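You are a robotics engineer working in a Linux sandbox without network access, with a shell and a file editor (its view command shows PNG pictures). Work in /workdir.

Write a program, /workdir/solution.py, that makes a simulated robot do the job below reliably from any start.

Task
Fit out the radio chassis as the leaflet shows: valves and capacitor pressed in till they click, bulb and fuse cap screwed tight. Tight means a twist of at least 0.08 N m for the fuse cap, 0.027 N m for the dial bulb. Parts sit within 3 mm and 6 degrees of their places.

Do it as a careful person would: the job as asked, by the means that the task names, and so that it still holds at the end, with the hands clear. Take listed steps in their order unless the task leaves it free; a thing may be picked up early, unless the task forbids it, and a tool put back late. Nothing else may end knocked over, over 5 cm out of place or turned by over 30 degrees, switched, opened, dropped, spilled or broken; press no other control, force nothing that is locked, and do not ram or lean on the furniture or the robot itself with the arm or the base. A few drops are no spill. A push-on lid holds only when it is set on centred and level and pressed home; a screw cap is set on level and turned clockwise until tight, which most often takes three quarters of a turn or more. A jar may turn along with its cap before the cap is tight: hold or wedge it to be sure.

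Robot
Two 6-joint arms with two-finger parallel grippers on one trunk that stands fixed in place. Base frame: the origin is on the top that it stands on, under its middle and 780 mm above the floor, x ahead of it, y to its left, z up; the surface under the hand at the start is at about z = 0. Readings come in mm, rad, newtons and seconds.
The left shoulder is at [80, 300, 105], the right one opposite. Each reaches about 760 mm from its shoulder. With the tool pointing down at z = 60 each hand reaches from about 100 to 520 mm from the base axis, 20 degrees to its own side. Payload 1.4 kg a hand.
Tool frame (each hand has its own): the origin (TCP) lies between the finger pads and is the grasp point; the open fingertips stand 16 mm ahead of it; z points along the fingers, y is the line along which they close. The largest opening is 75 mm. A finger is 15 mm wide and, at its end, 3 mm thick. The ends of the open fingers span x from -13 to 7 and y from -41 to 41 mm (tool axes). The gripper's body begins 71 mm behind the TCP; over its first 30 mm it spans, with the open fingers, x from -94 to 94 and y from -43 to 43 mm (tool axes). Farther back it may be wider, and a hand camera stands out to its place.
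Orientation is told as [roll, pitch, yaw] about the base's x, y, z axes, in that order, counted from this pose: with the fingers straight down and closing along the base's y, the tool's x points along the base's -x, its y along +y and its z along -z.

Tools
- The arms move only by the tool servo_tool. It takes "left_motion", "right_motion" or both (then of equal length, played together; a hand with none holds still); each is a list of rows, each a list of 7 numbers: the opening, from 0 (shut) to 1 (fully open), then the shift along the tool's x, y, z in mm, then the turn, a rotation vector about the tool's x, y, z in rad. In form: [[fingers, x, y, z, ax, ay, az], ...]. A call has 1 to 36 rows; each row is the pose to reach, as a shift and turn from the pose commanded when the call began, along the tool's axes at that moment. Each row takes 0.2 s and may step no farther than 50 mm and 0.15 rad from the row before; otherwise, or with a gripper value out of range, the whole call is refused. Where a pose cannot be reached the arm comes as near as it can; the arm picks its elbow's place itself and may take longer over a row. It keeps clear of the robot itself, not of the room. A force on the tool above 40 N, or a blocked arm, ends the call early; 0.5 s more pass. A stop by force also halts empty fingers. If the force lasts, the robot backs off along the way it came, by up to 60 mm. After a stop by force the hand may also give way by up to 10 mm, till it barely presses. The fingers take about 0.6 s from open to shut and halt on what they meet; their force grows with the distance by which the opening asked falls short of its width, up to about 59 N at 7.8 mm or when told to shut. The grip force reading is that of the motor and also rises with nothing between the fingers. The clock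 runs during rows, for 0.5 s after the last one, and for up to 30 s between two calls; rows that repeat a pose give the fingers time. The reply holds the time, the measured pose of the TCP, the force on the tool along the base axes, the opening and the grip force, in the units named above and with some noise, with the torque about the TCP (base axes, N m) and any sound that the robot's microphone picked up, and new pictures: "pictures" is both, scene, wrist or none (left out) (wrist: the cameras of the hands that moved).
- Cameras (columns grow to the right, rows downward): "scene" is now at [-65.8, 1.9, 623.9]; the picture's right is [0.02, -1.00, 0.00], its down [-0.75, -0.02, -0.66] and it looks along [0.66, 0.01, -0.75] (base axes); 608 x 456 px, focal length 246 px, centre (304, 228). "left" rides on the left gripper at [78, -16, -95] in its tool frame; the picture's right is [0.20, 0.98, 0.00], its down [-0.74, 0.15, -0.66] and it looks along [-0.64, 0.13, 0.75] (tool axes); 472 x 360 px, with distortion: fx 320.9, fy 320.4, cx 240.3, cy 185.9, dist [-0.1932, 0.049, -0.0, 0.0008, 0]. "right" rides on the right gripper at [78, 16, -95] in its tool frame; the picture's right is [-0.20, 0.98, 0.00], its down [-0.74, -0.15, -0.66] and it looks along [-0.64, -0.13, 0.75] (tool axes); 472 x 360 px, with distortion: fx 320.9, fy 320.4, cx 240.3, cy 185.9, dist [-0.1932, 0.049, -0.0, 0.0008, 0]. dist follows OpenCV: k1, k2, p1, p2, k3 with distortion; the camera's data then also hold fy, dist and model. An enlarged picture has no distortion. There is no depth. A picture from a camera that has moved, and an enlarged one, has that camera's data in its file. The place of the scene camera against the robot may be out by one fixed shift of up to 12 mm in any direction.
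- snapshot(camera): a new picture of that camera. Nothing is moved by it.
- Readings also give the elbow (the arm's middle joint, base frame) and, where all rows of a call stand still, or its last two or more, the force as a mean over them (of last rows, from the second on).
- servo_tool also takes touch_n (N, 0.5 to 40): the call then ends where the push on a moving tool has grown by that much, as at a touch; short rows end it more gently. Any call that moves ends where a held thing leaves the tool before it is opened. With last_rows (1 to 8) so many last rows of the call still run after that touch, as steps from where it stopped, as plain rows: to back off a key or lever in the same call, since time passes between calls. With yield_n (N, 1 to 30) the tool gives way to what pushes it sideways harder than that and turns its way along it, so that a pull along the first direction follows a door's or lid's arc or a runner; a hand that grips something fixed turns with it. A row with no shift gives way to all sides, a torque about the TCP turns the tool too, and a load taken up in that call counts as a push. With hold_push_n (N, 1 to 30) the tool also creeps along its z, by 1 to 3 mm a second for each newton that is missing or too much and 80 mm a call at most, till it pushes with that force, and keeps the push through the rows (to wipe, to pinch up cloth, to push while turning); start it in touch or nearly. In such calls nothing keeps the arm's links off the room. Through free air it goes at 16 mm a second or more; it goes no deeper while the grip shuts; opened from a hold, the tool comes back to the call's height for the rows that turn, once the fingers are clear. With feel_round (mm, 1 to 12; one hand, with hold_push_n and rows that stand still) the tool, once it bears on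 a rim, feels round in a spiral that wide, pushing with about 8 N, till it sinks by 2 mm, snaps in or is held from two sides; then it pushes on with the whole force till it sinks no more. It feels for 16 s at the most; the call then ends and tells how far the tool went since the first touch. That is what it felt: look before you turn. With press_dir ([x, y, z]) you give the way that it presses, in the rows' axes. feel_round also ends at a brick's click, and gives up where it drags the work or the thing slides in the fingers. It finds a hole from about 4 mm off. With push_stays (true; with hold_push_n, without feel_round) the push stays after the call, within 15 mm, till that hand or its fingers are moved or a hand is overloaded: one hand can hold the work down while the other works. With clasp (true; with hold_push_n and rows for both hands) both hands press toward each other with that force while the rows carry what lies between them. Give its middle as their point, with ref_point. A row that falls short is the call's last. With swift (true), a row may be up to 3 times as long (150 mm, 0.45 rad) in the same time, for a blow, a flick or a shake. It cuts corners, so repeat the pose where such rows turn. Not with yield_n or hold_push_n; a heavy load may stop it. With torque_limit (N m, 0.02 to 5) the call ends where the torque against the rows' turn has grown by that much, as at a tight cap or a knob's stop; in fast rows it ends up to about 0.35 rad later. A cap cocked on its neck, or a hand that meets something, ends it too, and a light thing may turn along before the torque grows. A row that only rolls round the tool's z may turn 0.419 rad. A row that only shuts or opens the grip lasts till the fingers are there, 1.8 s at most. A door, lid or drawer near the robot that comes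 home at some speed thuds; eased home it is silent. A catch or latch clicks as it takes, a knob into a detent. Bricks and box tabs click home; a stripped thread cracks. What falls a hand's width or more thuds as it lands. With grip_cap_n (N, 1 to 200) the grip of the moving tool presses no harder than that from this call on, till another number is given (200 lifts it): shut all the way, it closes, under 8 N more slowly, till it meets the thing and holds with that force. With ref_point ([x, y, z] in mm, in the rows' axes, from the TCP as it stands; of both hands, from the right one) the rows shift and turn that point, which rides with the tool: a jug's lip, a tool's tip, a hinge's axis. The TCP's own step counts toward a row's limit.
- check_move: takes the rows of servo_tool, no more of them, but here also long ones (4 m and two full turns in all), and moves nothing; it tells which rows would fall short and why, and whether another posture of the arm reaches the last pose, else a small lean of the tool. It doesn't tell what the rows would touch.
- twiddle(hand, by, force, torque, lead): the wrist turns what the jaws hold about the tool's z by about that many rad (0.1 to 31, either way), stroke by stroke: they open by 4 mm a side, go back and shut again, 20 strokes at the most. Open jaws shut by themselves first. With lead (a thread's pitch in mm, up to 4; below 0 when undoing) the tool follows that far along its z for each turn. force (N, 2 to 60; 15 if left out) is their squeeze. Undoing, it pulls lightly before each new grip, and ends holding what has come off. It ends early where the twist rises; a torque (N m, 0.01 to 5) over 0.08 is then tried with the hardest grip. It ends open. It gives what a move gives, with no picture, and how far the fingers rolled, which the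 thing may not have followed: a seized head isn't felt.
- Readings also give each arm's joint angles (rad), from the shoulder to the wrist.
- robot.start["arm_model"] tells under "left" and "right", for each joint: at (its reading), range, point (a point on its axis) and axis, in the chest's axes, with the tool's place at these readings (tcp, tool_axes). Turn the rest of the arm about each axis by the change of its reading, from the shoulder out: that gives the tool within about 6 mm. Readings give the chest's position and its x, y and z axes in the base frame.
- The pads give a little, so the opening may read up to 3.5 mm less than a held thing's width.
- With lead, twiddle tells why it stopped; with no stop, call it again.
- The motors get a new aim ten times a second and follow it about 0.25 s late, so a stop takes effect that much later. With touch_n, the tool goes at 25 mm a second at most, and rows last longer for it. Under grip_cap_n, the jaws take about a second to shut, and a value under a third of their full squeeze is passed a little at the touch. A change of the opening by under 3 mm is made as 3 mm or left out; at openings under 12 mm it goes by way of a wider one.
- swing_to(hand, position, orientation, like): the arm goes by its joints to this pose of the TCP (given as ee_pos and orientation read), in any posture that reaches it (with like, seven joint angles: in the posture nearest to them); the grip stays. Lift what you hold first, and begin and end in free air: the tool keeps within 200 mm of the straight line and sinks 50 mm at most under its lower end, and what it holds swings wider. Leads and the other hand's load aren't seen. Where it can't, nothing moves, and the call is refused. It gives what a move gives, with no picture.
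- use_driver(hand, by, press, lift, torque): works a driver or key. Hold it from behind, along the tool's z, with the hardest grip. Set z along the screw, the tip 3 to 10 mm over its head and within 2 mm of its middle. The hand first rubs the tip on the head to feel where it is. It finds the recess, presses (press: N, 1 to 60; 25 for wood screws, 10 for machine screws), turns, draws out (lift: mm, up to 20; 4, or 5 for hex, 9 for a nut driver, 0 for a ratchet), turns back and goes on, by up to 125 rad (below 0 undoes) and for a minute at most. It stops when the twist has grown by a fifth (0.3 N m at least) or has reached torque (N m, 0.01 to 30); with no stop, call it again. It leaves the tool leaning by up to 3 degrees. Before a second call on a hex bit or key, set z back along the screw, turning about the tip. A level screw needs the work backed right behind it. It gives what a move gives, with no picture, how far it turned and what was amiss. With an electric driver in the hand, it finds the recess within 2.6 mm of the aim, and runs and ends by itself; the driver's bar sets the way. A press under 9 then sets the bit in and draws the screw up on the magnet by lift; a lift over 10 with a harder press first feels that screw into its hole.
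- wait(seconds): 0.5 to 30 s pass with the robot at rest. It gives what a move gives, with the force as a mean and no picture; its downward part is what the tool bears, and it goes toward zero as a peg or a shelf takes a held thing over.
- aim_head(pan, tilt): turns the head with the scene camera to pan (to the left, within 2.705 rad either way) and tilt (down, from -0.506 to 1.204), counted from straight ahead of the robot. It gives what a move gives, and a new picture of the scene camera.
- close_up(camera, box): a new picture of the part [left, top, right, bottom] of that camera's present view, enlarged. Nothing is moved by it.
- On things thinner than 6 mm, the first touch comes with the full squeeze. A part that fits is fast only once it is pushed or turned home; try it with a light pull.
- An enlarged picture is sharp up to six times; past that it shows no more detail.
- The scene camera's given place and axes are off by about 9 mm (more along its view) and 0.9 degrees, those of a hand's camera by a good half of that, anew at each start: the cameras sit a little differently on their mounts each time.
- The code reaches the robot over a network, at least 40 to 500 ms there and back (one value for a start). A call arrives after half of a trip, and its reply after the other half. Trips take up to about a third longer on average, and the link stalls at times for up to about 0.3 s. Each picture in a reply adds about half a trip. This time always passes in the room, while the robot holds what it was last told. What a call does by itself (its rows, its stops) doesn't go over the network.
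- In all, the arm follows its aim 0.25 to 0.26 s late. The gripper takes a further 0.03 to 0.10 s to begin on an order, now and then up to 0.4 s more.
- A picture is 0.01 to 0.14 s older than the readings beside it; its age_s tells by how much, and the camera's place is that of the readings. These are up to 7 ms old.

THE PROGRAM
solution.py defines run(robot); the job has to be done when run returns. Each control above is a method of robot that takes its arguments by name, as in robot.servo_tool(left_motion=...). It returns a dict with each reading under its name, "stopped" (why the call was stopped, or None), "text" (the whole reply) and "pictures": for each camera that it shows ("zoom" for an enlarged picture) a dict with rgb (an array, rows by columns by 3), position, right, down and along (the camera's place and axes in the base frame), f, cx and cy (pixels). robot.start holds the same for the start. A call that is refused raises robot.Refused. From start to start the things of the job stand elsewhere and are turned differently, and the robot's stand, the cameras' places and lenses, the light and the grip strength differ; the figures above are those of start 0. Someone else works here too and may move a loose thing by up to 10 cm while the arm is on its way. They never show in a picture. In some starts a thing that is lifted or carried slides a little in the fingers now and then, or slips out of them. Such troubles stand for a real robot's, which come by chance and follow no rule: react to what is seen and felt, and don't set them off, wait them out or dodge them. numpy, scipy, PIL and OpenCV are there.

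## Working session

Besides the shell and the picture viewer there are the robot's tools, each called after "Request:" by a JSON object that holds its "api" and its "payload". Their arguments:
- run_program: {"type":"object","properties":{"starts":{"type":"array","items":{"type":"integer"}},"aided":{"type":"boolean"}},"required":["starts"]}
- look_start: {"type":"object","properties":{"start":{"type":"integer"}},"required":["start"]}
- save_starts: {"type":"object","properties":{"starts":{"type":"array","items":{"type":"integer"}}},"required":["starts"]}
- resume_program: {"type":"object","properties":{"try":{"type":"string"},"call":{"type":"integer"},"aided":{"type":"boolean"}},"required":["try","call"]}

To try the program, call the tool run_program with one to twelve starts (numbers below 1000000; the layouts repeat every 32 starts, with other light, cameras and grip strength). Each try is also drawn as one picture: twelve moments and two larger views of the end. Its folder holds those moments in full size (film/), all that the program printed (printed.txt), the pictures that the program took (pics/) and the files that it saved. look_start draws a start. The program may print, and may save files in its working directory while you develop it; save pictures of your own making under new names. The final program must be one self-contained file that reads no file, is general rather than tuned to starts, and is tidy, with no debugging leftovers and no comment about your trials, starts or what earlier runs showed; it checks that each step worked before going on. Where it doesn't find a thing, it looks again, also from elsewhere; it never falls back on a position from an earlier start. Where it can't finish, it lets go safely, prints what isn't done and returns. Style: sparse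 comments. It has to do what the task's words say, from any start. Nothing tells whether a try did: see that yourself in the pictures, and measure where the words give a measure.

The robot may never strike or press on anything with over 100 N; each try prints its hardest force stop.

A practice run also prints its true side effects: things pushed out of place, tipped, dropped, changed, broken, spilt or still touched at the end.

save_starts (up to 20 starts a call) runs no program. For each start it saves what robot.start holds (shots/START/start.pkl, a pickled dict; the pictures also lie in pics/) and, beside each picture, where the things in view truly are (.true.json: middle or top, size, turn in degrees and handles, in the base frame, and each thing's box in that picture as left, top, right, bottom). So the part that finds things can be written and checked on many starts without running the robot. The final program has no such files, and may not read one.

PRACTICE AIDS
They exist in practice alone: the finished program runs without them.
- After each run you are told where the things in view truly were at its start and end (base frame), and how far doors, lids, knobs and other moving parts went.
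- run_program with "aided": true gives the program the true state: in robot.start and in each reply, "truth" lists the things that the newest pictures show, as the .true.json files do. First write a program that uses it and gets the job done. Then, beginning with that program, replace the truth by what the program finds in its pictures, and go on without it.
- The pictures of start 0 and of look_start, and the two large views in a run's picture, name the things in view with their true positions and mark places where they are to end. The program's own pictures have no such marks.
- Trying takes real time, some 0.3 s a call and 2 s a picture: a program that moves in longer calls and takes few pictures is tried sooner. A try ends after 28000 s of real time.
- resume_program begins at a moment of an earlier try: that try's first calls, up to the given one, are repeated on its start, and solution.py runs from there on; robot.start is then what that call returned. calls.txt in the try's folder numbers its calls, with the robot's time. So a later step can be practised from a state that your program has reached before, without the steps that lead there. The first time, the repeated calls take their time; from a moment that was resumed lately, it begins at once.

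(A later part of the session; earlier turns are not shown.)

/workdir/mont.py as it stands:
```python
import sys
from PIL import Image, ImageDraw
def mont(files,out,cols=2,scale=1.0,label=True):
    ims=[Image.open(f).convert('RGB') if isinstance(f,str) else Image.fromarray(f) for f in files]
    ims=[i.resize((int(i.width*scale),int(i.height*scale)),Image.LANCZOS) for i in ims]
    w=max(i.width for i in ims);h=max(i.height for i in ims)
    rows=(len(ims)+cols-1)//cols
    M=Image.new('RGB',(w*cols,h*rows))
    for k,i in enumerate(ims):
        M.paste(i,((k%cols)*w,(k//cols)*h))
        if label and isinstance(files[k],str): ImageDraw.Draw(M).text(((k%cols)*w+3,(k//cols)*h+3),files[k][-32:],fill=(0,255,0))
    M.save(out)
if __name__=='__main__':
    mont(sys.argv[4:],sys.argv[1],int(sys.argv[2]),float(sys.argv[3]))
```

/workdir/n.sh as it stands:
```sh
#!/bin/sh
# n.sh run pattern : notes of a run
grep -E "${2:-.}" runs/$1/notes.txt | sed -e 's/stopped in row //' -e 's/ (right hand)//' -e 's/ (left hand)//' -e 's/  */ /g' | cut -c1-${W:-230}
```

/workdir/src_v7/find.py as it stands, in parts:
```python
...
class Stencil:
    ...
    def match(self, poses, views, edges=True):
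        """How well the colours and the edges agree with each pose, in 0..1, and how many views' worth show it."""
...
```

```bash
cd /workdir && W=170 ./n.sh 022_start34 'inspect bulb|DONE|stroke|EXAMINE' | tail -70
```

```text
123 EXAMINE 0.86 63 [-0.21 0.03 5.06] [0. 0.] true [-0.8 1. 5.5] 162.0 0
130 stroke 119.18 dz -0.98 | F [4.5, 0.7, 3.3] M [-0.06, -0.08, 0.04] o 14.6 g 18 
136 stroke 119.45 dz -1.31 | F [-2.1, -0.5, 2.4] M [-0.07, 0.03, 0.02] o 14.6 g 18 
142 stroke 119.56 dz -1.41 | F [4.6, 1.2, 8.8] M [-0.13, 0.02, 0.05] o 14.9 g 18 
148 stroke 119.75 dz -1.19 | F [5.2, 1.2, 6.8] M [-0.07, 0.0, 0.07] o 14.6 g 19 
154 stroke 119.52 dz -0.77 | F [6.2, 1.1, 4.2] M [-0.03, 0.04, 0.07] o 14.6 g 18 
160 stroke 119.32 dz -1.28 | F [5.4, 1.0, 8.3] M [-0.14, -0.01, 0.06] o 14.9 g 18 
166 stroke 119.71 dz -1.47 | F [3.0, 0.7, 7.8] M [-0.06, 0.06, 0.1] o 14.6 g 19 
172 stroke 119.6 dz -1.04 | F [5.2, 1.0, 6.5] M [-0.15, 0.06, 0.04] o 14.6 g 18 
178 stroke 119.32 dz -1.22 | F [5.1, 1.1, 6.4] M [-0.12, 0.13, 0.04] o 14.9 g 18 
184 stroke 15.3 dz -0.2 | F [-3.0, -0.7, -0.2] M [-0.01, 0.0, 0.0] o 14.6 g 18 4: the torque grew by the amount asked 
189 stroke 9.45 dz -0.04 | F [4.1, 2.1, 3.2] M [0.0, 0.07, -0.06] o 14.9 g 18 3: the torque grew by the amount asked 
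195 EXAMINE 0.77 58 [-0.11 -0.16 -0.59] [0. 0.01] true [-0.8 1. -0.5] 147.0 0
195 DONE bulb bulb
199 inspect bulb bulb 0.84 57 [-0.02 -0.17 0.58] 0.0
232 EXAMINE 0.74 59 [-0.19 0.2 -0.02] [0.01 0. ] true [-1. 0.9 0.5] -69.0 0
232 DONE fuse fuse
236 inspect bulb bulb 0.78 57 [ 0.02 -0.06 0.56] 0.0
262 EXAMINE 0.85 121 [ 0.82 0.25 16.2 ] [-0.01 0. ] true [ 0. 0.9 17.5] 149.0 0
269 stroke 119.33 dz -1.19 | F [5.1, 1.6, 6.1] M [-0.18, 0.28, 0.03] o 25.7 g 27 
275 stroke 119.22 dz -0.98 | F [2.7, 0.7, 5.2] M [-0.09, 0.25, 0.07] o 25.7 g 26 
281 stroke 119.15 dz -1.36 | F [3.7, 1.2, 2.2] M [-0.25, 0.29, 0.07] o 25.7 g 27 
287 stroke 119.23 dz -1.38 | F [-5.8, -0.6, 0.2] M [-0.13, 0.08, 0.1] o 25.7 g 27 
293 stroke 119.36 dz -0.78 | F [-2.5, -1.5, -0.3] M [0.04, -0.08, 0.04] o 25.7 g 26 
299 stroke 119.36 dz -1.05 | F [2.2, 0.9, 4.7] M [-0.04, -0.15, 0.04] o 25.7 g 27 
305 stroke 119.22 dz -1.57 | F [3.9, 0.8, 7.3] M [-0.05, 0.04, 0.07] o 25.7 g 26 
311 stroke 119.3 dz -1.29 | F [-6.6, -2.0, 0.2] M [0.02, -0.29, 0.09] o 25.7 g 27 
317 stroke 117.23 dz -0.99 | F [-0.1, -1.1, 0.7] M [-0.05, 0.03, 0.05] o 25.7 g 27 24: the torque grew by the amount asked 
323 stroke 0.61 dz -0.01 | F [-5.5, -2.1, 0.5] M [-0.04, -0.13, -0.04] o 25.7 g 27 2: the torque grew by the amount asked 
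329 EXAMINE 0.87 120 [0.56 0.9 9.34] [-0. -0.02] true [-1. 0.9 11.5] 150.0 0
329 DONE fuse cap fuse
333 inspect bulb bulb 0.84 57 [ 0.05 -0.03 0.7 ] 0.0
362 EXAMINE 0.7 385 [ 0.24 -0.15 -0.82] [ 0. -0.] true [-0.9 -0.2 0. ] -118.0 0
362 DONE large valve large valve
366 inspect bulb bulb 0.8 57 [ 0.02 -0.06 0.63] 0.0
412 EXAMINE 0.8 203 [-0.14 0.01 -0.35] [ 0.01 -0.01] true [-0.9 0.2 -0.5] 6.0 0
412 DONE capacitor capacitor
416 inspect bulb bulb 0.8 57 [ 0.05 -0.05 0.79] 0.0
478 EXAMINE 0.8 146 [ 0.29 0.12 -1.33] [0. 0.] true [0.1 0.6 0. ] -21.0 0
478 DONE red valve red valve
482 inspect bulb bulb 0.82 57 [0.08 0.02 0.51] 0.0
528 EXAMINE 0.76 233 [-0.31 -0.03 -0.31] [-0. 0.] true [-0.5 -0.8 -0.5] -157.0 0
528 DONE small valve left
532 inspect bulb bulb 0.8 57 [0.07 0.01 0.45] 0.0
594 EXAMINE 0.74 232 [-0.63 -0.4 0.09] [ 0. -0.] true [ 0.5 -0. -0.5] 23.0 0
594 DONE small valve middle
598 inspect bulb bulb 0.77 57 [0.1 0.03 0.61] 0.0
660 EXAMINE 0.74 234 [-0.81 -0.14 -0.13] [ 0. -0.] true [ 0.5 0.7 -0.5] 15.0 0
660 DONE small valve right
664 inspect bulb bulb 0.75 57 [ 0.03 -0.09 0.51] 0.0
692 EXAMINE 0.75 311 [ 0.16 -0.03 0.08] [-0. 0.] true [ 0.5 -0.8 -0.5] -119.0 0
692 DONE screening can left
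696 inspect bulb bulb 0.76 57 [ 0.09 -0.02 0.71] 0.0
724 EXAMINE 0.72 312 [-0.11 -0.48 0.66] [-0. -0.] true [ 0.5 -0. -0.5] 3.0 0
724 DONE screening can middle
728 inspect bulb bulb 0.75 57 [ 0.02 -0.12 0.61] 0.0
782 EXAMINE 0.7 312 [-0.79 0.53 0.15] [-0. -0.] true [ 0.5 1.7 -0.5] 94.0 0
782 DONE screening can right
786 inspect bulb bulb 0.73 57 [ 0.08 -0. 0.66] 0.0
815 EXAMINE 0.9 85 [ 0.59 0.23 -0.07] [-0. 0.] true [ 0.5 0.3 -0.5] -90.0 0
815 DONE copper coil copper coil
819 inspect bulb bulb 0.85 40 [ 4.12 -2.46 -4.58] 0.06
```

```bash
cd /workdir && for s in 32 34 35 36 42 43 45 46; do echo "== $s"; grep inspect runs/022_start$s/notes.txt | python3 -c "
import sys,re,numpy as np
rows=[]
for l in sys.stdin:
    m=re.match(r'(\d+) inspect (.*?) (-?[\d.]+) (\d+) \[(.*?)\] ([\d.]+)',l)
    if not m: print('?',l); continue
    d=np.array(m.group(5).split(),float)
    rows.append((m.group(1),m.group(2),float(m.group(3)),int(m.group(4)),np.linalg.norm(d),float(m.group(6))))
print(len(rows))
for r in rows:
    if r[2]<0.6 or r[4]>2 or r[5]>0.05: print('  ',r)
"; done; cat src/plan.py
```

```text
== 32
81
== 34
71
   ('819', 'bulb bulb', 0.85, 40, np.float64(6.633430485050702), 0.06)
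== 35
81
== 36
81
   ('351', 'bulb bulb', 0.83, 44, np.float64(1.8908199279677587), 0.06)
   ('453', 'bulb bulb', 0.84, 44, np.float64(1.907275543805876), 0.06)
   ('486', 'bulb bulb', 0.83, 44, np.float64(1.9177591089602468), 0.06)
   ('535', 'bulb bulb', 0.83, 44, np.float64(1.9184629264074924), 0.06)
== 42
71
   ('230', 'bulb bulb', 0.84, 39, np.float64(1.927096261217898), 0.13)
   ('338', 'bulb bulb', 0.84, 40, np.float64(1.9520502042724208), 0.13)
== 43
3
== 45
81
== 46
81


# ---------------------------------------------------------------- planning

class Part:
    def __init__(self, kind, T):
        self.kind, self.T, self.socket, self.home, self.level = kind, T, None, False, 3
        self.origin, self.likeness = self.middle, None

    @property
    def middle(self):
        return (self.T @ self.kind.middle)[:3, 3]


def route(arm, goal, solids, held=None):
    """Joint angles to pass on the way to the goal."""
    solids = solids + FLOORS
    start, opening = arm.q, max(arm.opening, 0 if held else arm.grip * FULL)
    ends = arm.gaps(np.array([start, goal]), opening, solids, held, 16)
    tips = arm.tool_at(np.array([start, goal]))[:, :3, 3]
    weights, known = np.array([1, 1.5, 1, 0.5, 0.3, 0.2]), {}

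    def free(a, b, slope):
        key = (a.tobytes(), b.tobytes(), slope)
        if key not in known:
            q = np.linspace(a, b, int(np.abs((b - a) * [1, 1, 1, 0.7, 0.5, 0.3]).max() / 0.025) + 2)
            away = np.linalg.norm(arm.tool_at(q)[:, None, :3, 3] - tips, axis=-1)
            need = np.minimum(15, (np.minimum(ends, 4) - 1.5 + slope * away).min(1))
            known[key] = np.all(arm.gaps(q, opening, solids, held, 16) >= need)
        return known[key]

    def raised(q, up, back):
        return np.clip(q + [0, -up - 0.75 * back, back, 0, 0, 0], arm.lo + 0.1, arm.hi - 0.1) if up or back else q

    def length(path):
        return np.linalg.norm(np.diff(path, axis=0) * weights, axis=1).sum()

    lifts = [(0, 0), (0.08, 0), (0.18, 0), (0.3, 0), (0.45, 0), (0.15, 0.25), (0.35, 0.35), (0.6, 0.5), (0.1, -0.25), (0.2, -0.5)]
    for path in sorted(([start, raised(start, *a), raised(goal, *b), goal] for a in lifts for b in lifts), key=length):
        if all(free(path[k], path[k + 1], 0.15) for k in (0, 2, 1)):
            return path[1:]
    rng, trees = np.random.default_rng(0), [[[start]], [[goal]]]
    for k in range(600):
        aim = rng.normal((start, goal)[k % 2], 0.3 / weights ** 0.5) if k % 4 < 2 else rng.uniform(arm.lo, arm.hi)
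        tree, other = trees[k % 2], trees[1 - k % 2]
        branch = min(tree, key=lambda b: length([b[-1], aim]))
        q = branch[-1] + (np.clip(aim, arm.lo + 0.1, arm.hi - 0.1) - branch[-1]) * rng.uniform(0.1, 0.6)
        if free(branch[-1], q, 0.05):
            tree.append(branch + [q])
            back = min(other, key=lambda b: length([b[-1], q]))
            if free(q, back[-1], 0.05):
                return (tree[-1] + back[::-1])[::1 - 2 * (k % 2)][1:]
    raise Trouble('no way for the %s arm' % arm.hand)


def floor_at(x, y):
    on_board = (np.abs(x) < BOARD_BOX[1][0]) & (np.abs(y) < BOARD_BOX[1][1])
    return np.where((np.abs(x) < BODY[1][0]) & (np.abs(y) < BODY[1][1]), PLATE, np.where(on_board, BOARD, 0))


def resting(kind, x, y, yaw, tilt):
    """The part's pose with its middle over this spot, just touching the floor."""
    T = about(2, yaw) @ about(1, tilt) @ inv(kind.middle)
    return shift([x, y, floor_at(x, y) - apply(T, kind.block.points)[:, 2].min()]) @ T


def alike(kind, A, B, distance, angle):
    return np.linalg.norm(((A - B) @ kind.middle)[:3, 3]) < distance and angle_between(A[:3, 2], B[:3, 2]) < angle


def aligned(kind, T, like):
    """The pose T, turned about the part's axis to be as near as may be to the other."""
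    R = T[:3, :3].T @ like[:3, :3]
    spin = np.arctan2(R[1, 0] - R[0, 1], R[0, 0] + R[1, 1])
    return T @ about(2, np.round(spin / (np.pi / 2)) * np.pi / 2 if kind.square else spin)


def hold_of(height, tilt, depth):
    """The part's pose in the hand: gripped at this height, the tool tilted off its axis, so far toward the tips."""
    return shift([0, 0, depth]) @ about(1, np.pi + np.radians(tilt)) @ shift([0, 0, -height])


def pinched(kind, hold):
    """The hold once the fingers have centred the part between them."""
    height = apply(inv(hold), [0, 0, 6])[2]
    level = about(1, np.arctan2(hold[0, 2], hold[2, 2]))
    return aligned(kind, shift(apply(hold, height * UP) * [1, 0, 1]) @ level @ shift(-height * UP), hold)


def grip_width(kind, hold):
    return kind.width(apply(inv(hold), [0, 0, 6])[2])


def cost_of(arm, stations, solids):
    """For alternatives that each pass the stations (tool poses, opening), how awkward they are."""
    angles = [arm.joints_for(T) for T, _ in stations]
    room = np.min([arm.room(q) for q in angles], 0)
    cost = np.where(room > 0.04, 2 * np.maximum(0, 1 - room / 0.3) ** 2 + 0.25 * np.abs(angles[0][:, 4:]).sum(1), np.inf)
    gap = np.full(len(cost), 12.0)
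    for q, (_, opening) in zip(angles, stations):
        ok = np.isfinite(cost) & (gap > 0)
        if ok.any():
            gap[ok] = np.minimum(gap[ok], arm.gaps(q[ok], opening, solids, floors=FLOORS))
    return np.where(gap > 0, cost + 5 * (1 - gap / 12) ** 2, np.inf)


def reach_costs(arm, kind, places, holds, solids, rise=30, taking=True):
    """For each place of the part and each hold, the cost and the tool pose of the best way round to stand."""
    upright = abs(places[0][2, 2]) > 0.8
    spins = np.arange(0, 6.28, np.pi / (2 if kind.square else 12 if upright else 18))
    if kind.square and taking and not upright:
        spins = (spins[:, None] + [-0.3, -0.15, 0, 0.15, 0.3]).ravel()
    tools = np.array(places)[:, None, None] @ about(2, spins) @ inv(np.array(holds))[:, None]
    cost = np.full(tools.shape[:3], np.inf)
    widths = np.ceil([grip_width(kind, hold) for hold in holds])
    for width in set(widths):
        chosen = (tools[..., 2, 2] < -0.2) & (np.abs(tools[..., 2, 1]) < 0.6) & (widths == width)[:, None]
        T, free, back = tools[chosen], width + (10 if taking else 7), 50 if taking else 30
        if len(T):
            stations = [(T @ shift([0, 0, -share * back]), free) for share in (0, 0.5, 1)] + [(shift(rise * UP) @ T, width)]
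            cost[chosen] = (12 if kind.square else 5) * np.abs(T[:, 2, 1]) + cost_of(arm, stations, solids)
    return cost.min(2), np.take_along_axis(tools, cost.argmin(2)[..., None, None, None], 2)[:, :, 0]


class Move:
    """One carry: the arm takes the part with the tool at pick, and brings it within so many carries of its seat."""

    def __init__(self, cost, arm, hold, pick, level):
        self.cost, self.arm, self.hold, self.pick, self.level = cost, arm, hold, pick, level


class Plan:
    """The way of one part to its seat: laid anew, stood up and set in, as far as these are needed."""

    HOP = 2.5

    def __init__(self, arms, part, seat, solids):
        self.arms, self.part, self.kind, self.seat, self.solids = arms, part, part.kind, seat, solids
        self.stages = {}

    def holds(self, tilts, heights, depths):
        """Holds with their drawbacks."""
        chosen = [(h, t, d) for t in tilts for h in heights for d in depths]
        return (np.array([hold_of(*c) for c in chosen]),
                np.array([0.4 * list(heights).index(h) + 0.15 * (d - 6) + (0.04 * abs(t - 18) if abs(t) < 45 else 0) for h, t, d in chosen]))

    def spots(self, room, count):
        xy = [(x, y) for x in np.arange(-270, -139, 32) for y in np.arange(-330, 331, 33)]
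        xy += [(x, s * y) for x in (-70, -25, 20, 65) for y in (225, 275, 325) for s in (1, -1)]
        P = np.array([[x, y, floor_at(x, y) + 10] for x, y in xy], np.float32)
        gap = np.min([solid.distance(P) for solid in self.solids], 0)
        gap = np.minimum(gap, np.abs((np.abs(P[:, :2]) - BOARD_BOX[1][:2]).max(1)) + 18)
        cost = np.linalg.norm(P - self.part.origin, axis=1) / 200 + np.hypot(P[:, 0] + 170, P[:, 1]) / 100 - np.minimum(gap, 110) / 30
        chosen = []
        for k in np.argsort(cost):
            if gap[k] > room and len(chosen) < count and all(np.hypot(*np.subtract(xy[k], c)) > 40 for c in chosen):
                chosen.append(xy[k])
        return chosen

    def stage(self, level):
        """The poses that are so many carries from the seat, and what the rest of the way costs from each."""
        kind = self.kind
        if level == 0:
            return [self.seat], np.zeros(1)
        if level not in self.stages:
            if level == 1:
                spots = PLATE_SPOTS if kind.length < 40 else self.spots(40, 16)
                poses = [resting(kind, x, y, yaw, 0) for x, y in spots for yaw in ((0, 0.5, 1) if kind.square else (0,))]
                holds, drawbacks = self.holds([10, 20, 30, 40], kind.grips, [6])
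            else:
                poses = [resting(kind, x, y, yaw, np.pi / 2) for x, y in self.spots(kind.length / 2 + 25, 6)
                         for yaw in np.arange(0, 6.28, np.pi / 4)]
                holds, drawbacks = self.holds([-48, 55, 62, 70], kind.grips[:1], [9 if kind.radius > 10 else 13])
            poses = [T for T in poses if not alike(kind, T, self.part.T, 20, 0.4)]
            rest = np.full(len(poses), np.inf if self.seat is not None or level > 1 else 0)
            for arm in self.arms if poses and np.isinf(rest).all() else []:
                onward = self.puts(arm, holds, level - 1)[0].min(0, initial=np.inf) + drawbacks
                ok = np.isfinite(onward)
                if ok.any():
                    rest = np.minimum(rest, (reach_costs(arm, kind, poses, holds[ok], self.solids)[0] + onward[ok]).min(1) + self.HOP)
            keep = np.flatnonzero(np.isfinite(rest))
            self.stages[level] = [poses[k] for k in keep], rest[keep]
        return self.stages[level]

    def puts(self, arm, holds, level):
        """For each pose of that stage and each hold, the cost from there on and the tool's pose."""
        poses, rest = self.stage(level)
        if not poses:
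            return np.zeros((0, len(holds))), None
        cost, tools = reach_costs(arm, self.kind, poses, holds, self.solids, 30 if level else self.kind.rise, False)
        return cost + rest[:, None], tools

    def best_put(self, arm, hold, levels):
        """Where to take the part as it now sits in the hand: the stage, the part's pose and the tool's."""
        for level in levels:
            cost, tools = self.puts(arm, [hold], level)
            if np.isfinite(cost).any():
                return level, self.stage(level)[0][cost.argmin()], tools[cost.argmin(), 0]
        raise Trouble('no place to set the %s down' % self.kind.name)

    def first_move(self, enough):
        """The best first carry; one that leads farther from the seat than `enough` only if there is no other."""
        kind, best, T = self.kind, None, self.part.T
        tilts = np.r_[-125, -110, -100:-75:10, -70, -62, -55, -48, -40:45:10, 48, 55, 62, 70, 80:105:10, 110, 125]
        heights = kind.grips + ([kind.length / 2] if abs(T[2, 2]) < 0.8 and kind.width(kind.length / 2) > 2 * kind.radius - 0.5 else [])
        depths = [6] if abs(T[2, 2]) > 0.8 and kind.length > 40 else [6, 9, 11.5, 13]
        holds, drawbacks = self.holds(tilts, heights, depths)
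        each = len(heights) * len(depths)
        picks = [[a[0] for a in reach_costs(arm, kind, [T], holds, self.solids)] for arm in self.arms]
        for level, fitting in enumerate([(tilts >= 0) & (tilts <= 40), np.abs(tilts) <= 80, np.abs(tilts) > 45]):
            if (level == 0 and (self.seat is None or T[2, 2] < 0.8)) or (best and (best.cost < 5 + 3 * level or level > enough)):
                continue
            for arm, (taking, tools) in zip(self.arms, picks):
                taking = np.where(np.repeat(fitting, each), taking + drawbacks, np.inf)
                order = np.argsort(taking, kind='stable')
                order = [k for k in order if np.isfinite(taking[k])]
                if level:
                    order = [k for i, k in enumerate(order) if sum(j // each == k // each for j in order[:i]) < 3 - level]
                if order:
                    cost = self.puts(arm, holds[order], level)[0].min(0, initial=np.inf) + taking[order]
                    if cost.min() < (best.cost if best else np.inf):
                        k = order[cost.argmin()]
                        best = Move(cost.min(), arm, holds[k], tools[k], level)
        return best
```

```bash
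cd /workdir && W=210 ./n.sh 022_start43 '.' | sed -n '/DONE fuse fuse/,$p' | cut -c1-260 | head -80
```

```text
222 DONE fuse fuse
226 inspect bulb bulb 0.82 57 [ 0.06 -0.12 0.98] 0.0
226 inspect fuse fuse 0.82 57 [0.13 0.24 0.14] 0.0
226 move fuse cap right level 1 cost 7.8 tilt 70 for fuse
229 confirm fuse cap 0.91 84 flip -0.31 moved [-0.44 -2.27 1.68] 1.27
231 at [-0.22 0.7 -0.23] | F [0.2, 0.0, 2.0] M [-0.04, 0.02, -0.04] o 37.5 g 0 
234 hold 0.83 64 slid [ 2.72 0.11 -1.89] 6.11 | F [-0.6, 1.3, -2.5] M [-0.06, 0.01, 0.02] o 25.2 g 58 
237 hold 0.82 126 slid [0. 0.08 0.19] 0.4 | F [3.0, -1.9, 1.0] M [0.0, -0.01, 0.01] o 25.2 g 58 
240 down [2.18 1.83 3.61] [-0.02 -0.01 1. ] | F [-2.1, 1.5, 0.2] M [0.05, -0.07, 0.05] o 25.2 g 58 
242 move fuse cap right level 0 cost 1.0 tilt 20 for fuse
244 confirm fuse cap 0.88 95 flip 19.58 moved [-1.2 -1.85 0.91] 0.39
244 move fuse cap right level 2 cost 14.0 tilt -125 for fuse
246 confirm fuse cap 0.69 123 flip 14.26 moved [-0.52 -0.79 4.07] 0.19
246 move fuse cap right level 0 cost 0.8 tilt 20 for fuse
248 confirm fuse cap 0.85 121 flip 3.75 moved [-1.98 -0.63 -2.33] 0.94
250 at [-0.23 -0.12 -1.38] | F [4.5, 0.1, 0.4] M [0.02, 0.03, 0.07] o 38.4 g 0 
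253 hold 0.79 74 slid [-0.66 -0.25 0.26] 0.33 | F [-1.1, -0.2, -2.8] M [0.02, -0.06, 0.04] o 25.2 g 58 
255 hold 0.82 72 slid [-0.36 -0.17 0.65] 0.29 | F [-4.8, -1.1, -1.2] M [0.03, -0.02, 0.09] o 25.2 g 58 
257 sight 0.86 413 [0.11 0.39 0.35] tries 1
257 hold 0.83 72 slid [-0.27 -0.04 0.36] 0.13 | F [-4.8, -1.1, -1.2] M [0.03, -0.02, 0.09] o 25.2 g 58 
257 FOOT [-0.23 1.26 52.66] [ 0. -0.] true [-4. 1.9 53.5] 120.0 179
261 sight 0.85 346 [ 0.3 -0.67 1.23] tries 1
261 hold 0.85 72 slid [ 0.17 0.03 -0.14] 0.06 | F [1.7, 0.3, 13.8] M [0.07, -0.1, 0.02] o 25.2 g 58 
261 FOOT [-0.89 -0.81 34.66] [-0.01 -0. ] true [-4. -0.1 35.5] 120.0 180
267 sight 0.87 357 [-0.29 -0.72 -0.63] tries 1
267 hold 0.85 72 slid [ 0.01 -0. -0.01] 0.15 | F [0.7, -0.2, 5.4] M [0.01, -0.04, 0.03] o 25.2 g 58 
267 FOOT [ 3.11 -0.13 34.06] [0.01 0.01] true [ 0. 0.9 35.5] 119.0 179
270 sight 0.87 353 [-0.12 0.02 -0.15] tries 1
270 hold 0.85 72 slid [ 0.04 0.01 -0.06] 0.16 | F [-2.8, 0.0, 2.3] M [0.03, -0.1, -0.03] o 25.2 g 58 
270 FOOT [ 2.5 -0.09 34.2 ] [0. 0.01] true [ 0. 0.9 35.5] 119.0 179
273 sight 0.87 344 [0.4 0.09 0.33] tries 1
273 hold 0.84 72 slid [-0.02 0.01 -0.02] 0.08 | F [1.1, 0.3, 6.2] M [-0.05, -0.05, 0.04] o 25.2 g 58 
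273 FOOT [ 2.27 -0.06 34.24] [-0.01 0.01] true [-1. 0.9 35.5] 119.0 180
277 sight 0.85 346 [-0.33 0.72 0.56] tries 1
277 hold 0.83 72 slid [ 0.03 -0.01 -0.04] 0.04 | F [1.0, 1.3, 11.9] M [-0.04, -0.16, -0.04] o 25.2 g 58 
277 FOOT [-1.27 -0.11 34.32] [-0. 0.01] true [-4. 0.9 35.5] 119.0 180
283 sight 0.87 364 [-0.29 -0.58 -0.52] tries 1
283 hold 0.86 72 slid [ 0. -0.03 -0.02] 0.03 | F [-5.0, -0.9, 3.9] M [-0.04, -0.14, 0.01] o 25.2 g 58 
283 FOOT [ 1.81 0.19 34.28] [ 0.01 -0.01] true [ 0. 0.9 35.5] 119.0 179
286 sight 0.87 361 [ 0.17 -0.3 -0.2 ] tries 1
286 hold 0.84 72 slid [-0. 0.02 0.04] 0.22 | F [-1.3, 0.6, 3.1] M [-0.02, -0.01, 0.04] o 25.2 g 58 
286 FOOT [ 2.11 0.3 34.25] [ 0.01 -0.01] true [ 0. 0.9 35.5] 119.0 179
289 sight 0.87 359 [ 0.22 -0.08 0.18] tries 1
289 hold 0.82 72 slid [-0.01 0.02 0.02] 0.08 | F [2.8, 0.6, 6.2] M [-0.01, -0.08, -0.03] o 25.2 g 58 
289 FOOT [ 2.21 0.39 34.24] [ 0. -0.01] true [ 0. 0.9 35.5] 119.0 179
293 sight 0.85 353 [-0.22 -0.45 0.64] tries 1
293 hold 0.84 72 slid [ 0.08 -0.05 -0.1 ] 0.09 | F [0.8, -0.6, 14.7] M [0.02, -0.15, 0.01] o 25.2 g 58 
293 FOOT [-2.19 -0.19 34.36] [ 0. -0.] true [-5. 0.9 35.5] 119.0 179
299 sight 0.86 367 [-0.35 0.69 -1.27] tries 1
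299 hold 0.83 72 slid [-0.07 0.01 0.05] 0.07 | F [-5.9, -0.4, -0.4] M [-0.03, -0.07, 0.0] o 25.2 g 59 
299 FOOT [ 5.77 0.79 34.07] [0.01 0. ] true [ 3. 1.9 35.5] 119.0 179
302 sight 0.87 358 [0.28 0.04 0.43] tries 1
302 hold 0.84 72 slid [-0. -0. -0.] 0.16 | F [-1.6, -0.5, 4.0] M [-0.01, -0.09, 0.01] o 25.2 g 58 
302 FOOT [ 5.27 0.81 34.3 ] [-0.01 0. ] true [ 3. 1.9 35.5] 119.0 179
305 sight 0.86 350 [ 0.1 -0.12 0.36] tries 1
305 hold 0.83 72 slid [ 0.12 -0. -0.13] 0.19 | F [2.8, 0.7, 9.3] M [-0.01, -0.09, -0.01] o 25.2 g 58 
305 FOOT [-0.66 -0.29 34.42] [-0.01 -0. ] true [-3. 0.9 35.5] 119.0 180
310 sight 0.84 413 [-0.09 0.54 -0.69] tries 1
310 EXAMINE 0.84 121 [-1.32 -0.44 33.36] [-0.01 0. ] true [-4. 0.9 35.5] 119.0 180
310 NOT HOME
310 move fuse cap right level 0 cost 0.4 tilt 20 for fuse
312 confirm fuse cap 0.89 121 flip 17.43 moved [-0.87 -0.14 1.05] 0.42
312 move fuse cap right level 2 cost 10.2 tilt -110 for fuse
314 confirm fuse cap 0.84 101 flip 15.06 moved [-0.75 0.02 2.88] 0.45
314 move fuse cap right level 0 cost 0.4 tilt 20 for fuse
316 confirm fuse cap 0.88 120 flip 16.45 moved [ 0.64 1.16 -2.36] 0.41
316 move fuse cap right level 2 cost 10.3 tilt -110 for fuse
318 confirm fuse cap 0.86 101 flip 14.65 moved [-1.11 -0.98 2.56] 0.35
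318 move fuse cap right level 0 cost 0.4 tilt 20 for fuse
320 confirm fuse cap 0.89 120 flip 17.67 moved [ 1.08 1.01 -2.08] 0.29
320 move fuse cap right level 2 cost 10.3 tilt -110 for fuse
322 confirm fuse cap 0.84 101 flip 14.82 moved [-0.98 -0.82 2.61] 0.33
322 move fuse cap right level 0 cost 0.4 tilt 20 for fuse
324 confirm fuse cap 0.89 120 flip 17.09 moved [ 0.8 0.96 -1.93] 0.32
324 move fuse cap right level 2 cost 10.4 tilt -110 for fuse
326 confirm fuse cap 0.85 101 flip 15.38 moved [-1.24 -0.75 2.47] 0.38
326 move fuse cap right level 0 cost 0.4 tilt 20 for fuse
328 confirm fuse cap 0.88 120 flip 17.19 moved [ 0.71 0.92 -2.03] 0.39
328 move fuse cap right level 2 cost 10.3 tilt -110 for fuse
330 confirm fuse cap 0.85 101 flip 14.81 moved [-0.67 -1.09 2.69] 0.36
```

```bash
cd /workdir && ls runs/022_start43/d02[2-5]* runs/022_start43/d031* ; ./py mont.py tmp/m.png 4 1 runs/022_start43/d0229_confirm.jpg runs/022_start43/d0234_hold.jpg runs/022_start43/d0237_hold.jpg runs/022_start43/d0244_confirm.jpg runs/022_start43/d0246_confirm.jpg runs/022_start43/d0248_confirm.jpg runs/022_start43/d0312_confirm.jpg runs/022_start43/d0314_confirm.jpg; cat tools.py; grep -h "confirm fuse cap" runs/0{19,22}*/notes.txt | cut -c1-120
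```

```text
runs/022_start43/d0222_EXAMINE.jpg
runs/022_start43/d0229_confirm.jpg
runs/022_start43/d0234_hold.jpg
runs/022_start43/d0237_hold.jpg
runs/022_start43/d0244_confirm.jpg
runs/022_start43/d0246_confirm.jpg
runs/022_start43/d0248_confirm.jpg
runs/022_start43/d0253_hold.jpg
runs/022_start43/d0255_hold.jpg
runs/022_start43/d0257_hold.jpg
runs/022_start43/d0310_EXAMINE.jpg
runs/022_start43/d0312_confirm.jpg
runs/022_start43/d0314_confirm.jpg
runs/022_start43/d0316_confirm.jpg
runs/022_start43/d0318_confirm.jpg
import pickle,glob,json,os,sys
import numpy as np,cv2
from PIL import Image
from mont import mont
np.set_printoptions(precision=2,suppress=True,linewidth=200)
def load(run):
    """list of dicts for each picture: name, kw, reply, note, pic, state (last reply with readings)"""
    if not os.path.isdir(run): run='runs/'+run
    log=pickle.load(open(run+'/log.pkl','rb'))
    files=sorted(glob.glob(run+'/pics/*.png'),key=lambda f:(int(os.path.basename(f).split('_')[0]),f))
    groups={}
    for f in files: groups.setdefault(int(os.path.basename(f).split('_')[0]),[]).append(f)
    groups=[groups[k] for k in sorted(groups)]
    out=[];g=0;state=None
    for i,(name,kw,r,note) in enumerate(log):
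        if 'left_ee_pos' in r: state=r
        if r['pictures']:
            for f in groups[g]:
                c=os.path.basename(f)[:-4].split('_')[1]
                out.append(dict(i=i,name=name,kw=kw,reply=r,note=note,cam=kw.get('camera',c),file=f,meta=r['pictures'][c],state=state))
            g+=1
    return log,out
def pic(e):
    return dict(e['meta'],rgb=np.array(Image.open(e['file']).convert('RGB')))
267 confirm fuse cap 0.92 120 flip -19.25 moved [ 2.87 -0.55 -0.34] 0.35
268 confirm fuse cap 0.89 120 flip -16.36 moved [ 1.54 -2.41 -0.12] 0.6
539 confirm fuse cap 0.89 120 flip -16.36 moved [ 1.37 -3.01  0.65] 0.54
297 confirm fuse cap 0.88 84 flip -1.98 moved [ 3.88 -3.12  0.68] 0.78
312 confirm fuse cap 0.94 95 flip 27.11 moved [-0.63  0.52  0.64] 0.08
316 confirm fuse cap 0.96 82 flip 5.3 moved [ 2.98 -0.58  2.54] 0.46
320 confirm fuse cap 0.9 121 flip 10.03 moved [-3.72  1.63 -2.18] 0.62
324 confirm fuse cap 0.92 62 flip 0.73 moved [-0.53  0.11  0.86] 0.11
340 confirm fuse cap 0.88 146 flip -15.49 moved [-0.97 -4.79  0.22] 0.85
357 confirm fuse cap 0.92 95 flip -19.15 moved [-0.19  1.06 -0.21] 0.16
243 confirm fuse cap 0.9 121 flip -17.43 moved [-0.63 -2.96 -0.04] 0.52
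369 confirm fuse cap 0.89 121 flip -18.46 moved [-0.96  1.22 -6.81] 0.14
371 confirm fuse cap 0.89 120 flip -18.55 moved [ 0.26 -0.68  0.14] 0.06
433 confirm fuse cap 0.9 121 flip -13.37 moved [-1.39 -2.94 10.13] 0.55
435 confirm fuse cap 0.91 120 flip -18.57 moved [-0.74 -1.31  0.93] 0.19
498 confirm fuse cap 0.74 121 flip -15.64 moved [ 3.62 -7.1  10.52] 0.71
500 confirm fuse cap 0.8 121 flip -13.01 moved [1.14 0.96 0.17] 0.4
231 confirm fuse cap 0.91 84 flip -0.28 moved [ 1.04 -3.22  0.83] 1.33
246 confirm fuse cap 0.87 95 flip 19.71 moved [-0.32 -1.29  0.98] 0.38
248 confirm fuse cap 0.93 121 flip -9.36 moved [ 0.69 -0.57  2.45] 0.81
265 confirm fuse cap 0.89 147 flip -25.12 moved [2.66 1.5  0.1 ] 0.42
280 confirm fuse cap 0.88 95 flip -13.61 moved [-1.33 -0.44 -0.75] 0.18
224 confirm fuse cap 0.91 106 flip -14.5 moved [ 0.52 -0.56 -0.56] 0.62
233 confirm fuse cap 0.15 120 flip -16.13 moved [15.45 -6.72 -0.1 ] 0.8
276 confirm fuse cap 0.89 121 flip -17.41 moved [ 1.61  0.41 -0.05] 0.69
266 confirm fuse cap 0.92 121 flip -18.4 moved [ 2.04 -0.95 -0.52] 0.48
238 confirm fuse cap 0.9 121 flip -16.09 moved [ 0.33 -3.51  0.01] 0.58
251 confirm fuse cap 0.92 121 flip -18.47 moved [ 1.76 -0.97 -0.36] 0.49
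251 confirm fuse cap 0.9 121 flip -13.7 moved [ 0.33 -4.51  0.16] 0.56
232 confirm fuse cap 0.88 121 flip -16.1 moved [-0.2  -3.08  0.79] 0.67
229 confirm fuse cap 0.91 84 flip -0.31 moved [-0.44 -2.27  1.68] 1.27
244 confirm fuse cap 0.88 95 flip 19.58 moved [-1.2  -1.85  0.91] 0.39
246 confirm fuse cap 0.69 123 flip 14.26 moved [-0.52 -0.79  4.07] 0.19
248 confirm fuse cap 0.85 121 flip 3.75 moved [-1.98 -0.63 -2.33] 0.94
312 confirm fuse cap 0.89 121 flip 17.43 moved [-0.87 -0.14  1.05] 0.42
314 confirm fuse cap 0.84 101 flip 15.06 moved [-0.75  0.02  2.88] 0.45
316 confirm fuse cap 0.88 120 flip 16.45 moved [ 0.64  1.16 -2.36] 0.41
318 confirm fuse cap 0.86 101 flip 14.65 moved [-1.11 -0.98  2.56] 0.35
320 confirm fuse cap 0.89 120 flip 17.67 moved [ 1.08  1.01 -2.08] 0.29
322 confirm fuse cap 0.84 101 flip 14.82 moved [-0.98 -0.82  2.61] 0.33
324 confirm fuse cap 0.89 120 flip 17.09 moved [ 0.8   0.96 -1.93] 0.32
326 confirm fuse cap 0.85 101 flip 15.38 moved [-1.24 -0.75  2.47] 0.38
328 confirm fuse cap 0.88 120 flip 17.19 moved [ 0.71  0.92 -2.03] 0.39
330 confirm fuse cap 0.85 101 flip 14.81 moved [-0.67 -1.09  2.69] 0.36
332 confirm fuse cap 0.89 120 flip 17.4 moved [ 0.85  1.53 -2.31] 0.4
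334 confirm fuse cap 0.85 101 flip 15.55 moved [-1.04 -0.96  3.02] 0.35
336 confirm fuse cap 0.88 121 flip 16.4 moved [ 0.68  0.87 -2.54] 0.31
338 confirm fuse cap 0.85 101 flip 14.66 moved [-0.85 -0.78  2.71] 0.36
340 confirm fuse cap 0.89 120 flip 16.98 moved [ 0.96  1.27 -2.35] 0.35
342 confirm fuse cap 0.95 145 flip -17.64 moved [ 1.77 -0.43  2.2 ] 0.39
239 confirm fuse cap 0.91 121 flip -17.61 moved [ 1.86 -0.8  -0.22] 0.53
232 confirm fuse cap 0.92 120 flip -17.86 moved [ 1.32 -1.09  0.13] 0.45
```

View /workdir/tmp/m.png

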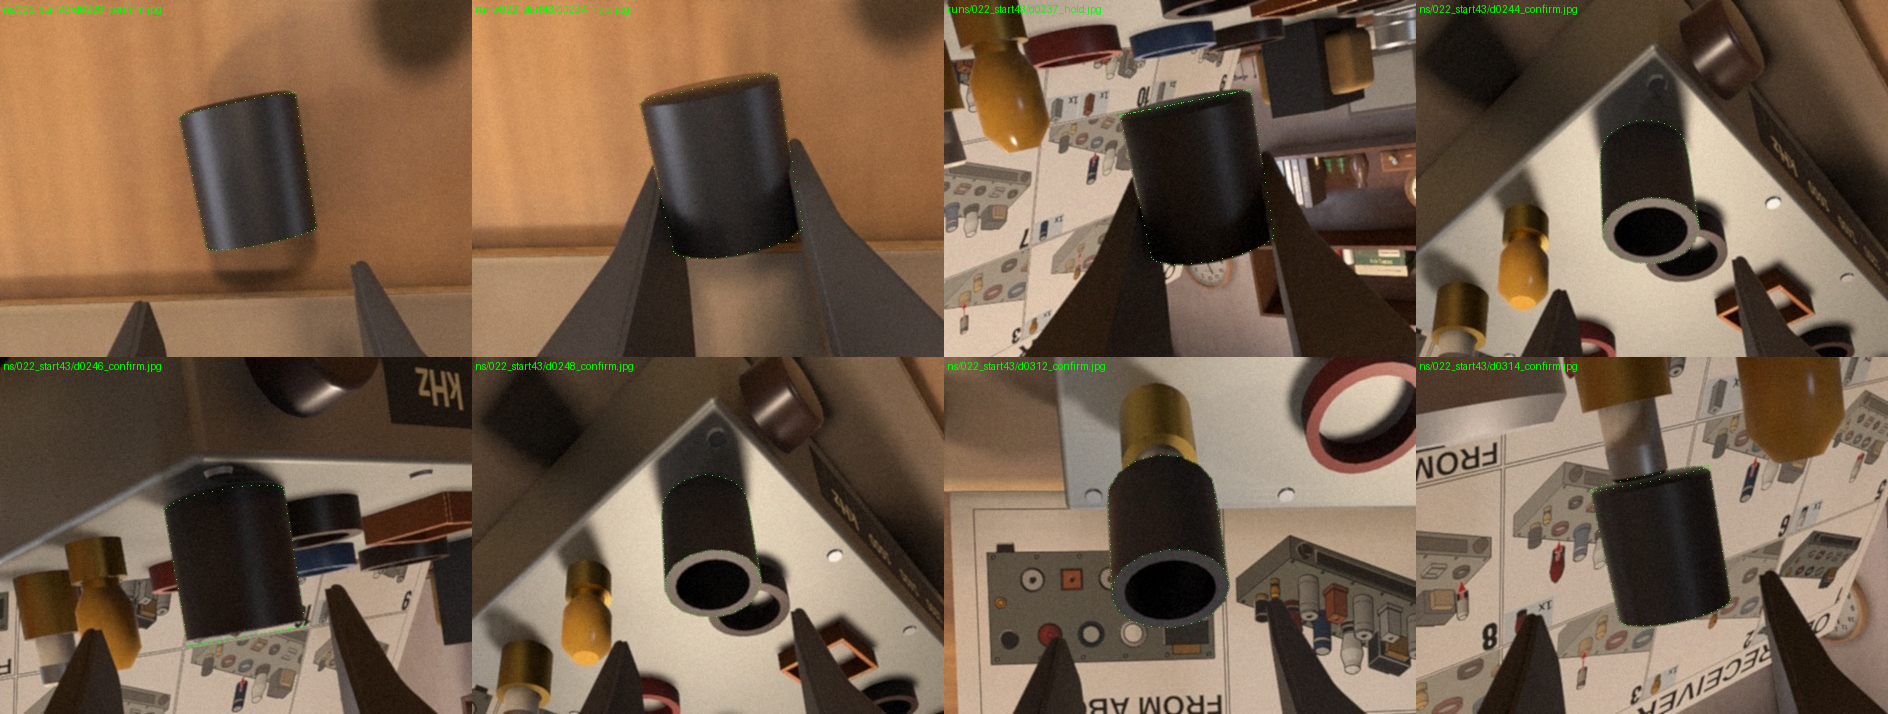

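```bash
cd /workdir && grep -E "confirm" runs/0{19,22}*/notes.txt | grep -v "fuse" | awk '{for(i=1;i<=NF;i++) if($i=="flip") f=$(i+1); if (f>-5) print}' | sed -e 's#runs/##' -e 's#/notes.txt##' | cut -c1-130; for s in 32 34 35 36 42 43 45 46; do echo "== $s: $(grep -c ' move ' runs/022_start$s/notes.txt) moves: $(grep ' move ' runs/022_start$s/notes.txt | sed -E 's/^[0-9]+ move (.*) (left|right) level ([0-9]).*/\1:\3/' | sed -e 's/screening //;s/small valve/sv/;s/ valve//;s/ coil//;s/fuse cap/cap/' | tr '\n' ' ')"; done
```

```text
019_start32:810 confirm copper coil 0.93 152 flip -4.05 moved [ 4.15 -1.67 -0.49] 0.05
019_start32:860 confirm silver coil 0.77 152 flip -4.07 moved [ 0.17 -0.66  0.71] 0.49
019_start33:813 confirm silver coil 0.84 152 flip -4.67 moved [-0.51 -0.94 -1.36] 0.2
019_start41:88 confirm bulb 0.09 73 flip -0.77 moved [-1.71 18.22 -0.79] 14.71
019_start41:901 confirm copper coil 0.92 152 flip -3.45 moved [ 0.16  1.13 -0.3 ] 0.37
019_start42:86 confirm bulb 0.67 76 flip -3.3 moved [-2.09 -1.9  -0.47] 3.45
019_start43:733 confirm small valve 0.7 220 flip -2.55 moved [-1.17 -0.59  2.27] 1.39
019_start43:1034 confirm copper coil 0.87 152 flip -3.63 moved [3.97 1.58 0.18] 0.26
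019_start43:1136 confirm silver coil 0.61 152 flip -3.86 moved [ 0.71 -0.79 -0.28] 0.32
019_start44:574 confirm small valve 0.67 231 flip -3.62 moved [ 0.76 -0.15  0.71] 1.32
019_start44:752 confirm copper coil 0.89 136 flip -3.7 moved [ 1.21  1.44 -0.34] 2.39
019_start44:787 confirm copper coil 0.89 152 flip -1.26 moved [ 2.17  2.3  -0.12] 0.31
019_start45:683 confirm small valve 0.66 211 flip 0.36 moved [-1.8   0.03  1.96] 1.2
019_start45:872 confirm copper coil 0.91 152 flip -4.27 moved [2.54 0.96 0.17] 0.41
019_start45:922 confirm silver coil 0.86 152 flip -4.78 moved [0.1  1.23 1.39] 0.99
019_start45:941 confirm silver coil 0.74 152 flip -4.99 moved [ 8.53 -2.73  0.34] 1.0
019_start45:943 confirm silver coil 0.8 152 flip -2.22 moved [-0.33  0.17  0.63] 0.63
022_start32:907 confirm copper coil 0.94 152 flip -4.83 moved [ 3.12 -1.85  0.  ] 0.27
022_start32:941 confirm silver coil 0.7 118 flip 12.71 moved [ 0.04 -0.5   0.4 ] 1.7
022_start32:944 confirm silver coil 0.69 107 flip 13.85 moved [-0.99  3.52  0.88] 0.79
022_start32:947 confirm silver coil 0.75 118 flip 3.52 moved [ 0.35 -3.18  2.7 ] 0.63
022_start32:967 confirm silver coil 0.72 122 flip 8.04 moved [-3.37  1.02  0.57] 0.31
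022_start32:1000 confirm silver coil 0.81 152 flip -4.82 moved [1.98 0.67 0.81] 0.23
022_start34:485 confirm small valve 0.72 217 flip -2.14 moved [ 0.51 -0.24  1.44] 0.83
022_start35:809 confirm copper coil 0.93 152 flip -4.75 moved [ 1.54 -1.72 -0.56] 0.11
022_start42:86 confirm bulb 0.67 76 flip -3.67 moved [-0.91 -1.61  0.04] 2.91
022_start42:822 confirm silver coil 0.73 152 flip 5.26 moved [-0.67 -0.32 -2.13] 0.16
022_start45:491 confirm small valve 0.68 221 flip -2.79 moved [-0.14 -0.19  2.27] 1.21
022_start45:820 confirm copper coil 0.9 152 flip -3.83 moved [1.8  0.93 0.74] 0.2
022_start45:868 confirm silver coil 0.86 152 flip -4.28 moved [-1.33  1.63  1.02] 0.8
022_start45:884 confirm silver coil 0.61 152 flip -1.96 moved [ 1.59 -1.72  0.43] 0.33
022_start46:823 confirm silver coil 0.84 152 flip -4.79 moved [-0.    1.12  0.34] 0.18
022_start46:841 confirm silver coil 0.7 152 flip -3.59 moved [ 3.06 -1.67  0.32] 0.42
== 32: 33 moves: red:1 bulb:2 bulb:1 bulb:0 fuse:0 cap:0 large:0 capacitor:1 capacitor:0 red:0 sv:1 sv:0 sv:2 sv:1 sv:0 sv:2 sv:1 sv:0 can:0 can:0 can:0 can:2 can:1 can:0 copper:0 silver:1 silver:2 silver:1 silver:2 silver:1 silver:2 silver:1 silver:0 
== 34: 23 moves: bulb:1 bulb:0 fuse:0 cap:0 large:0 capacitor:1 capacitor:0 red:2 red:1 red:0 sv:1 sv:0 sv:2 sv:1 sv:0 sv:2 sv:1 sv:0 can:0 can:0 can:1 can:0 copper:0 
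== 35: 25 moves: bulb:2 bulb:1 bulb:0 fuse:0 cap:0 large:0 capacitor:2 capacitor:1 capacitor:0 red:1 red:0 sv:2 sv:1 sv:0 sv:2 sv:1 sv:0 sv:2 sv:1 sv:0 can:0 can:0 can:0 copper:0 silver:0 
== 36: 23 moves: bulb:2 bulb:1 bulb:0 fuse:0 cap:0 large:1 large:0 capacitor:1 capacitor:0 red:0 sv:1 sv:0 sv:2 sv:1 sv:0 sv:2 sv:1 sv:0 can:0 can:0 can:0 copper:0 silver:0 
== 42: 24 moves: bulb:1 bulb:0 fuse:0 cap:0 large:0 capacitor:2 capacitor:1 capacitor:0 red:1 red:0 sv:2 sv:1 sv:0 sv:2 sv:1 sv:0 sv:2 sv:1 sv:0 can:0 can:0 can:0 copper:0 silver:0 
== 43: 23 moves: bulb:1 bulb:0 fuse:0 cap:1 cap:0 cap:2 cap:0 cap:0 cap:2 cap:0 cap:2 cap:0 cap:2 cap:0 cap:2 cap:0 cap:2 cap:0 cap:2 cap:0 cap:2 cap:0 cap:2 
== 45: 25 moves: bulb:1 bulb:0 fuse:0 cap:0 large:0 capacitor:2 capacitor:1 capacitor:0 red:0 sv:2 sv:1 sv:0 sv:2 sv:1 sv:0 sv:1 sv:0 can:0 can:0 can:0 copper:1 copper:0 silver:2 silver:1 silver:0 
== 46: 24 moves: bulb:1 bulb:0 fuse:0 cap:0 large:0 capacitor:1 capacitor:0 red:0 sv:2 sv:1 sv:0 sv:2 sv:1 sv:0 sv:2 sv:1 sv:0 can:0 can:0 can:0 copper:0 silver:2 silver:1 silver:0 
```

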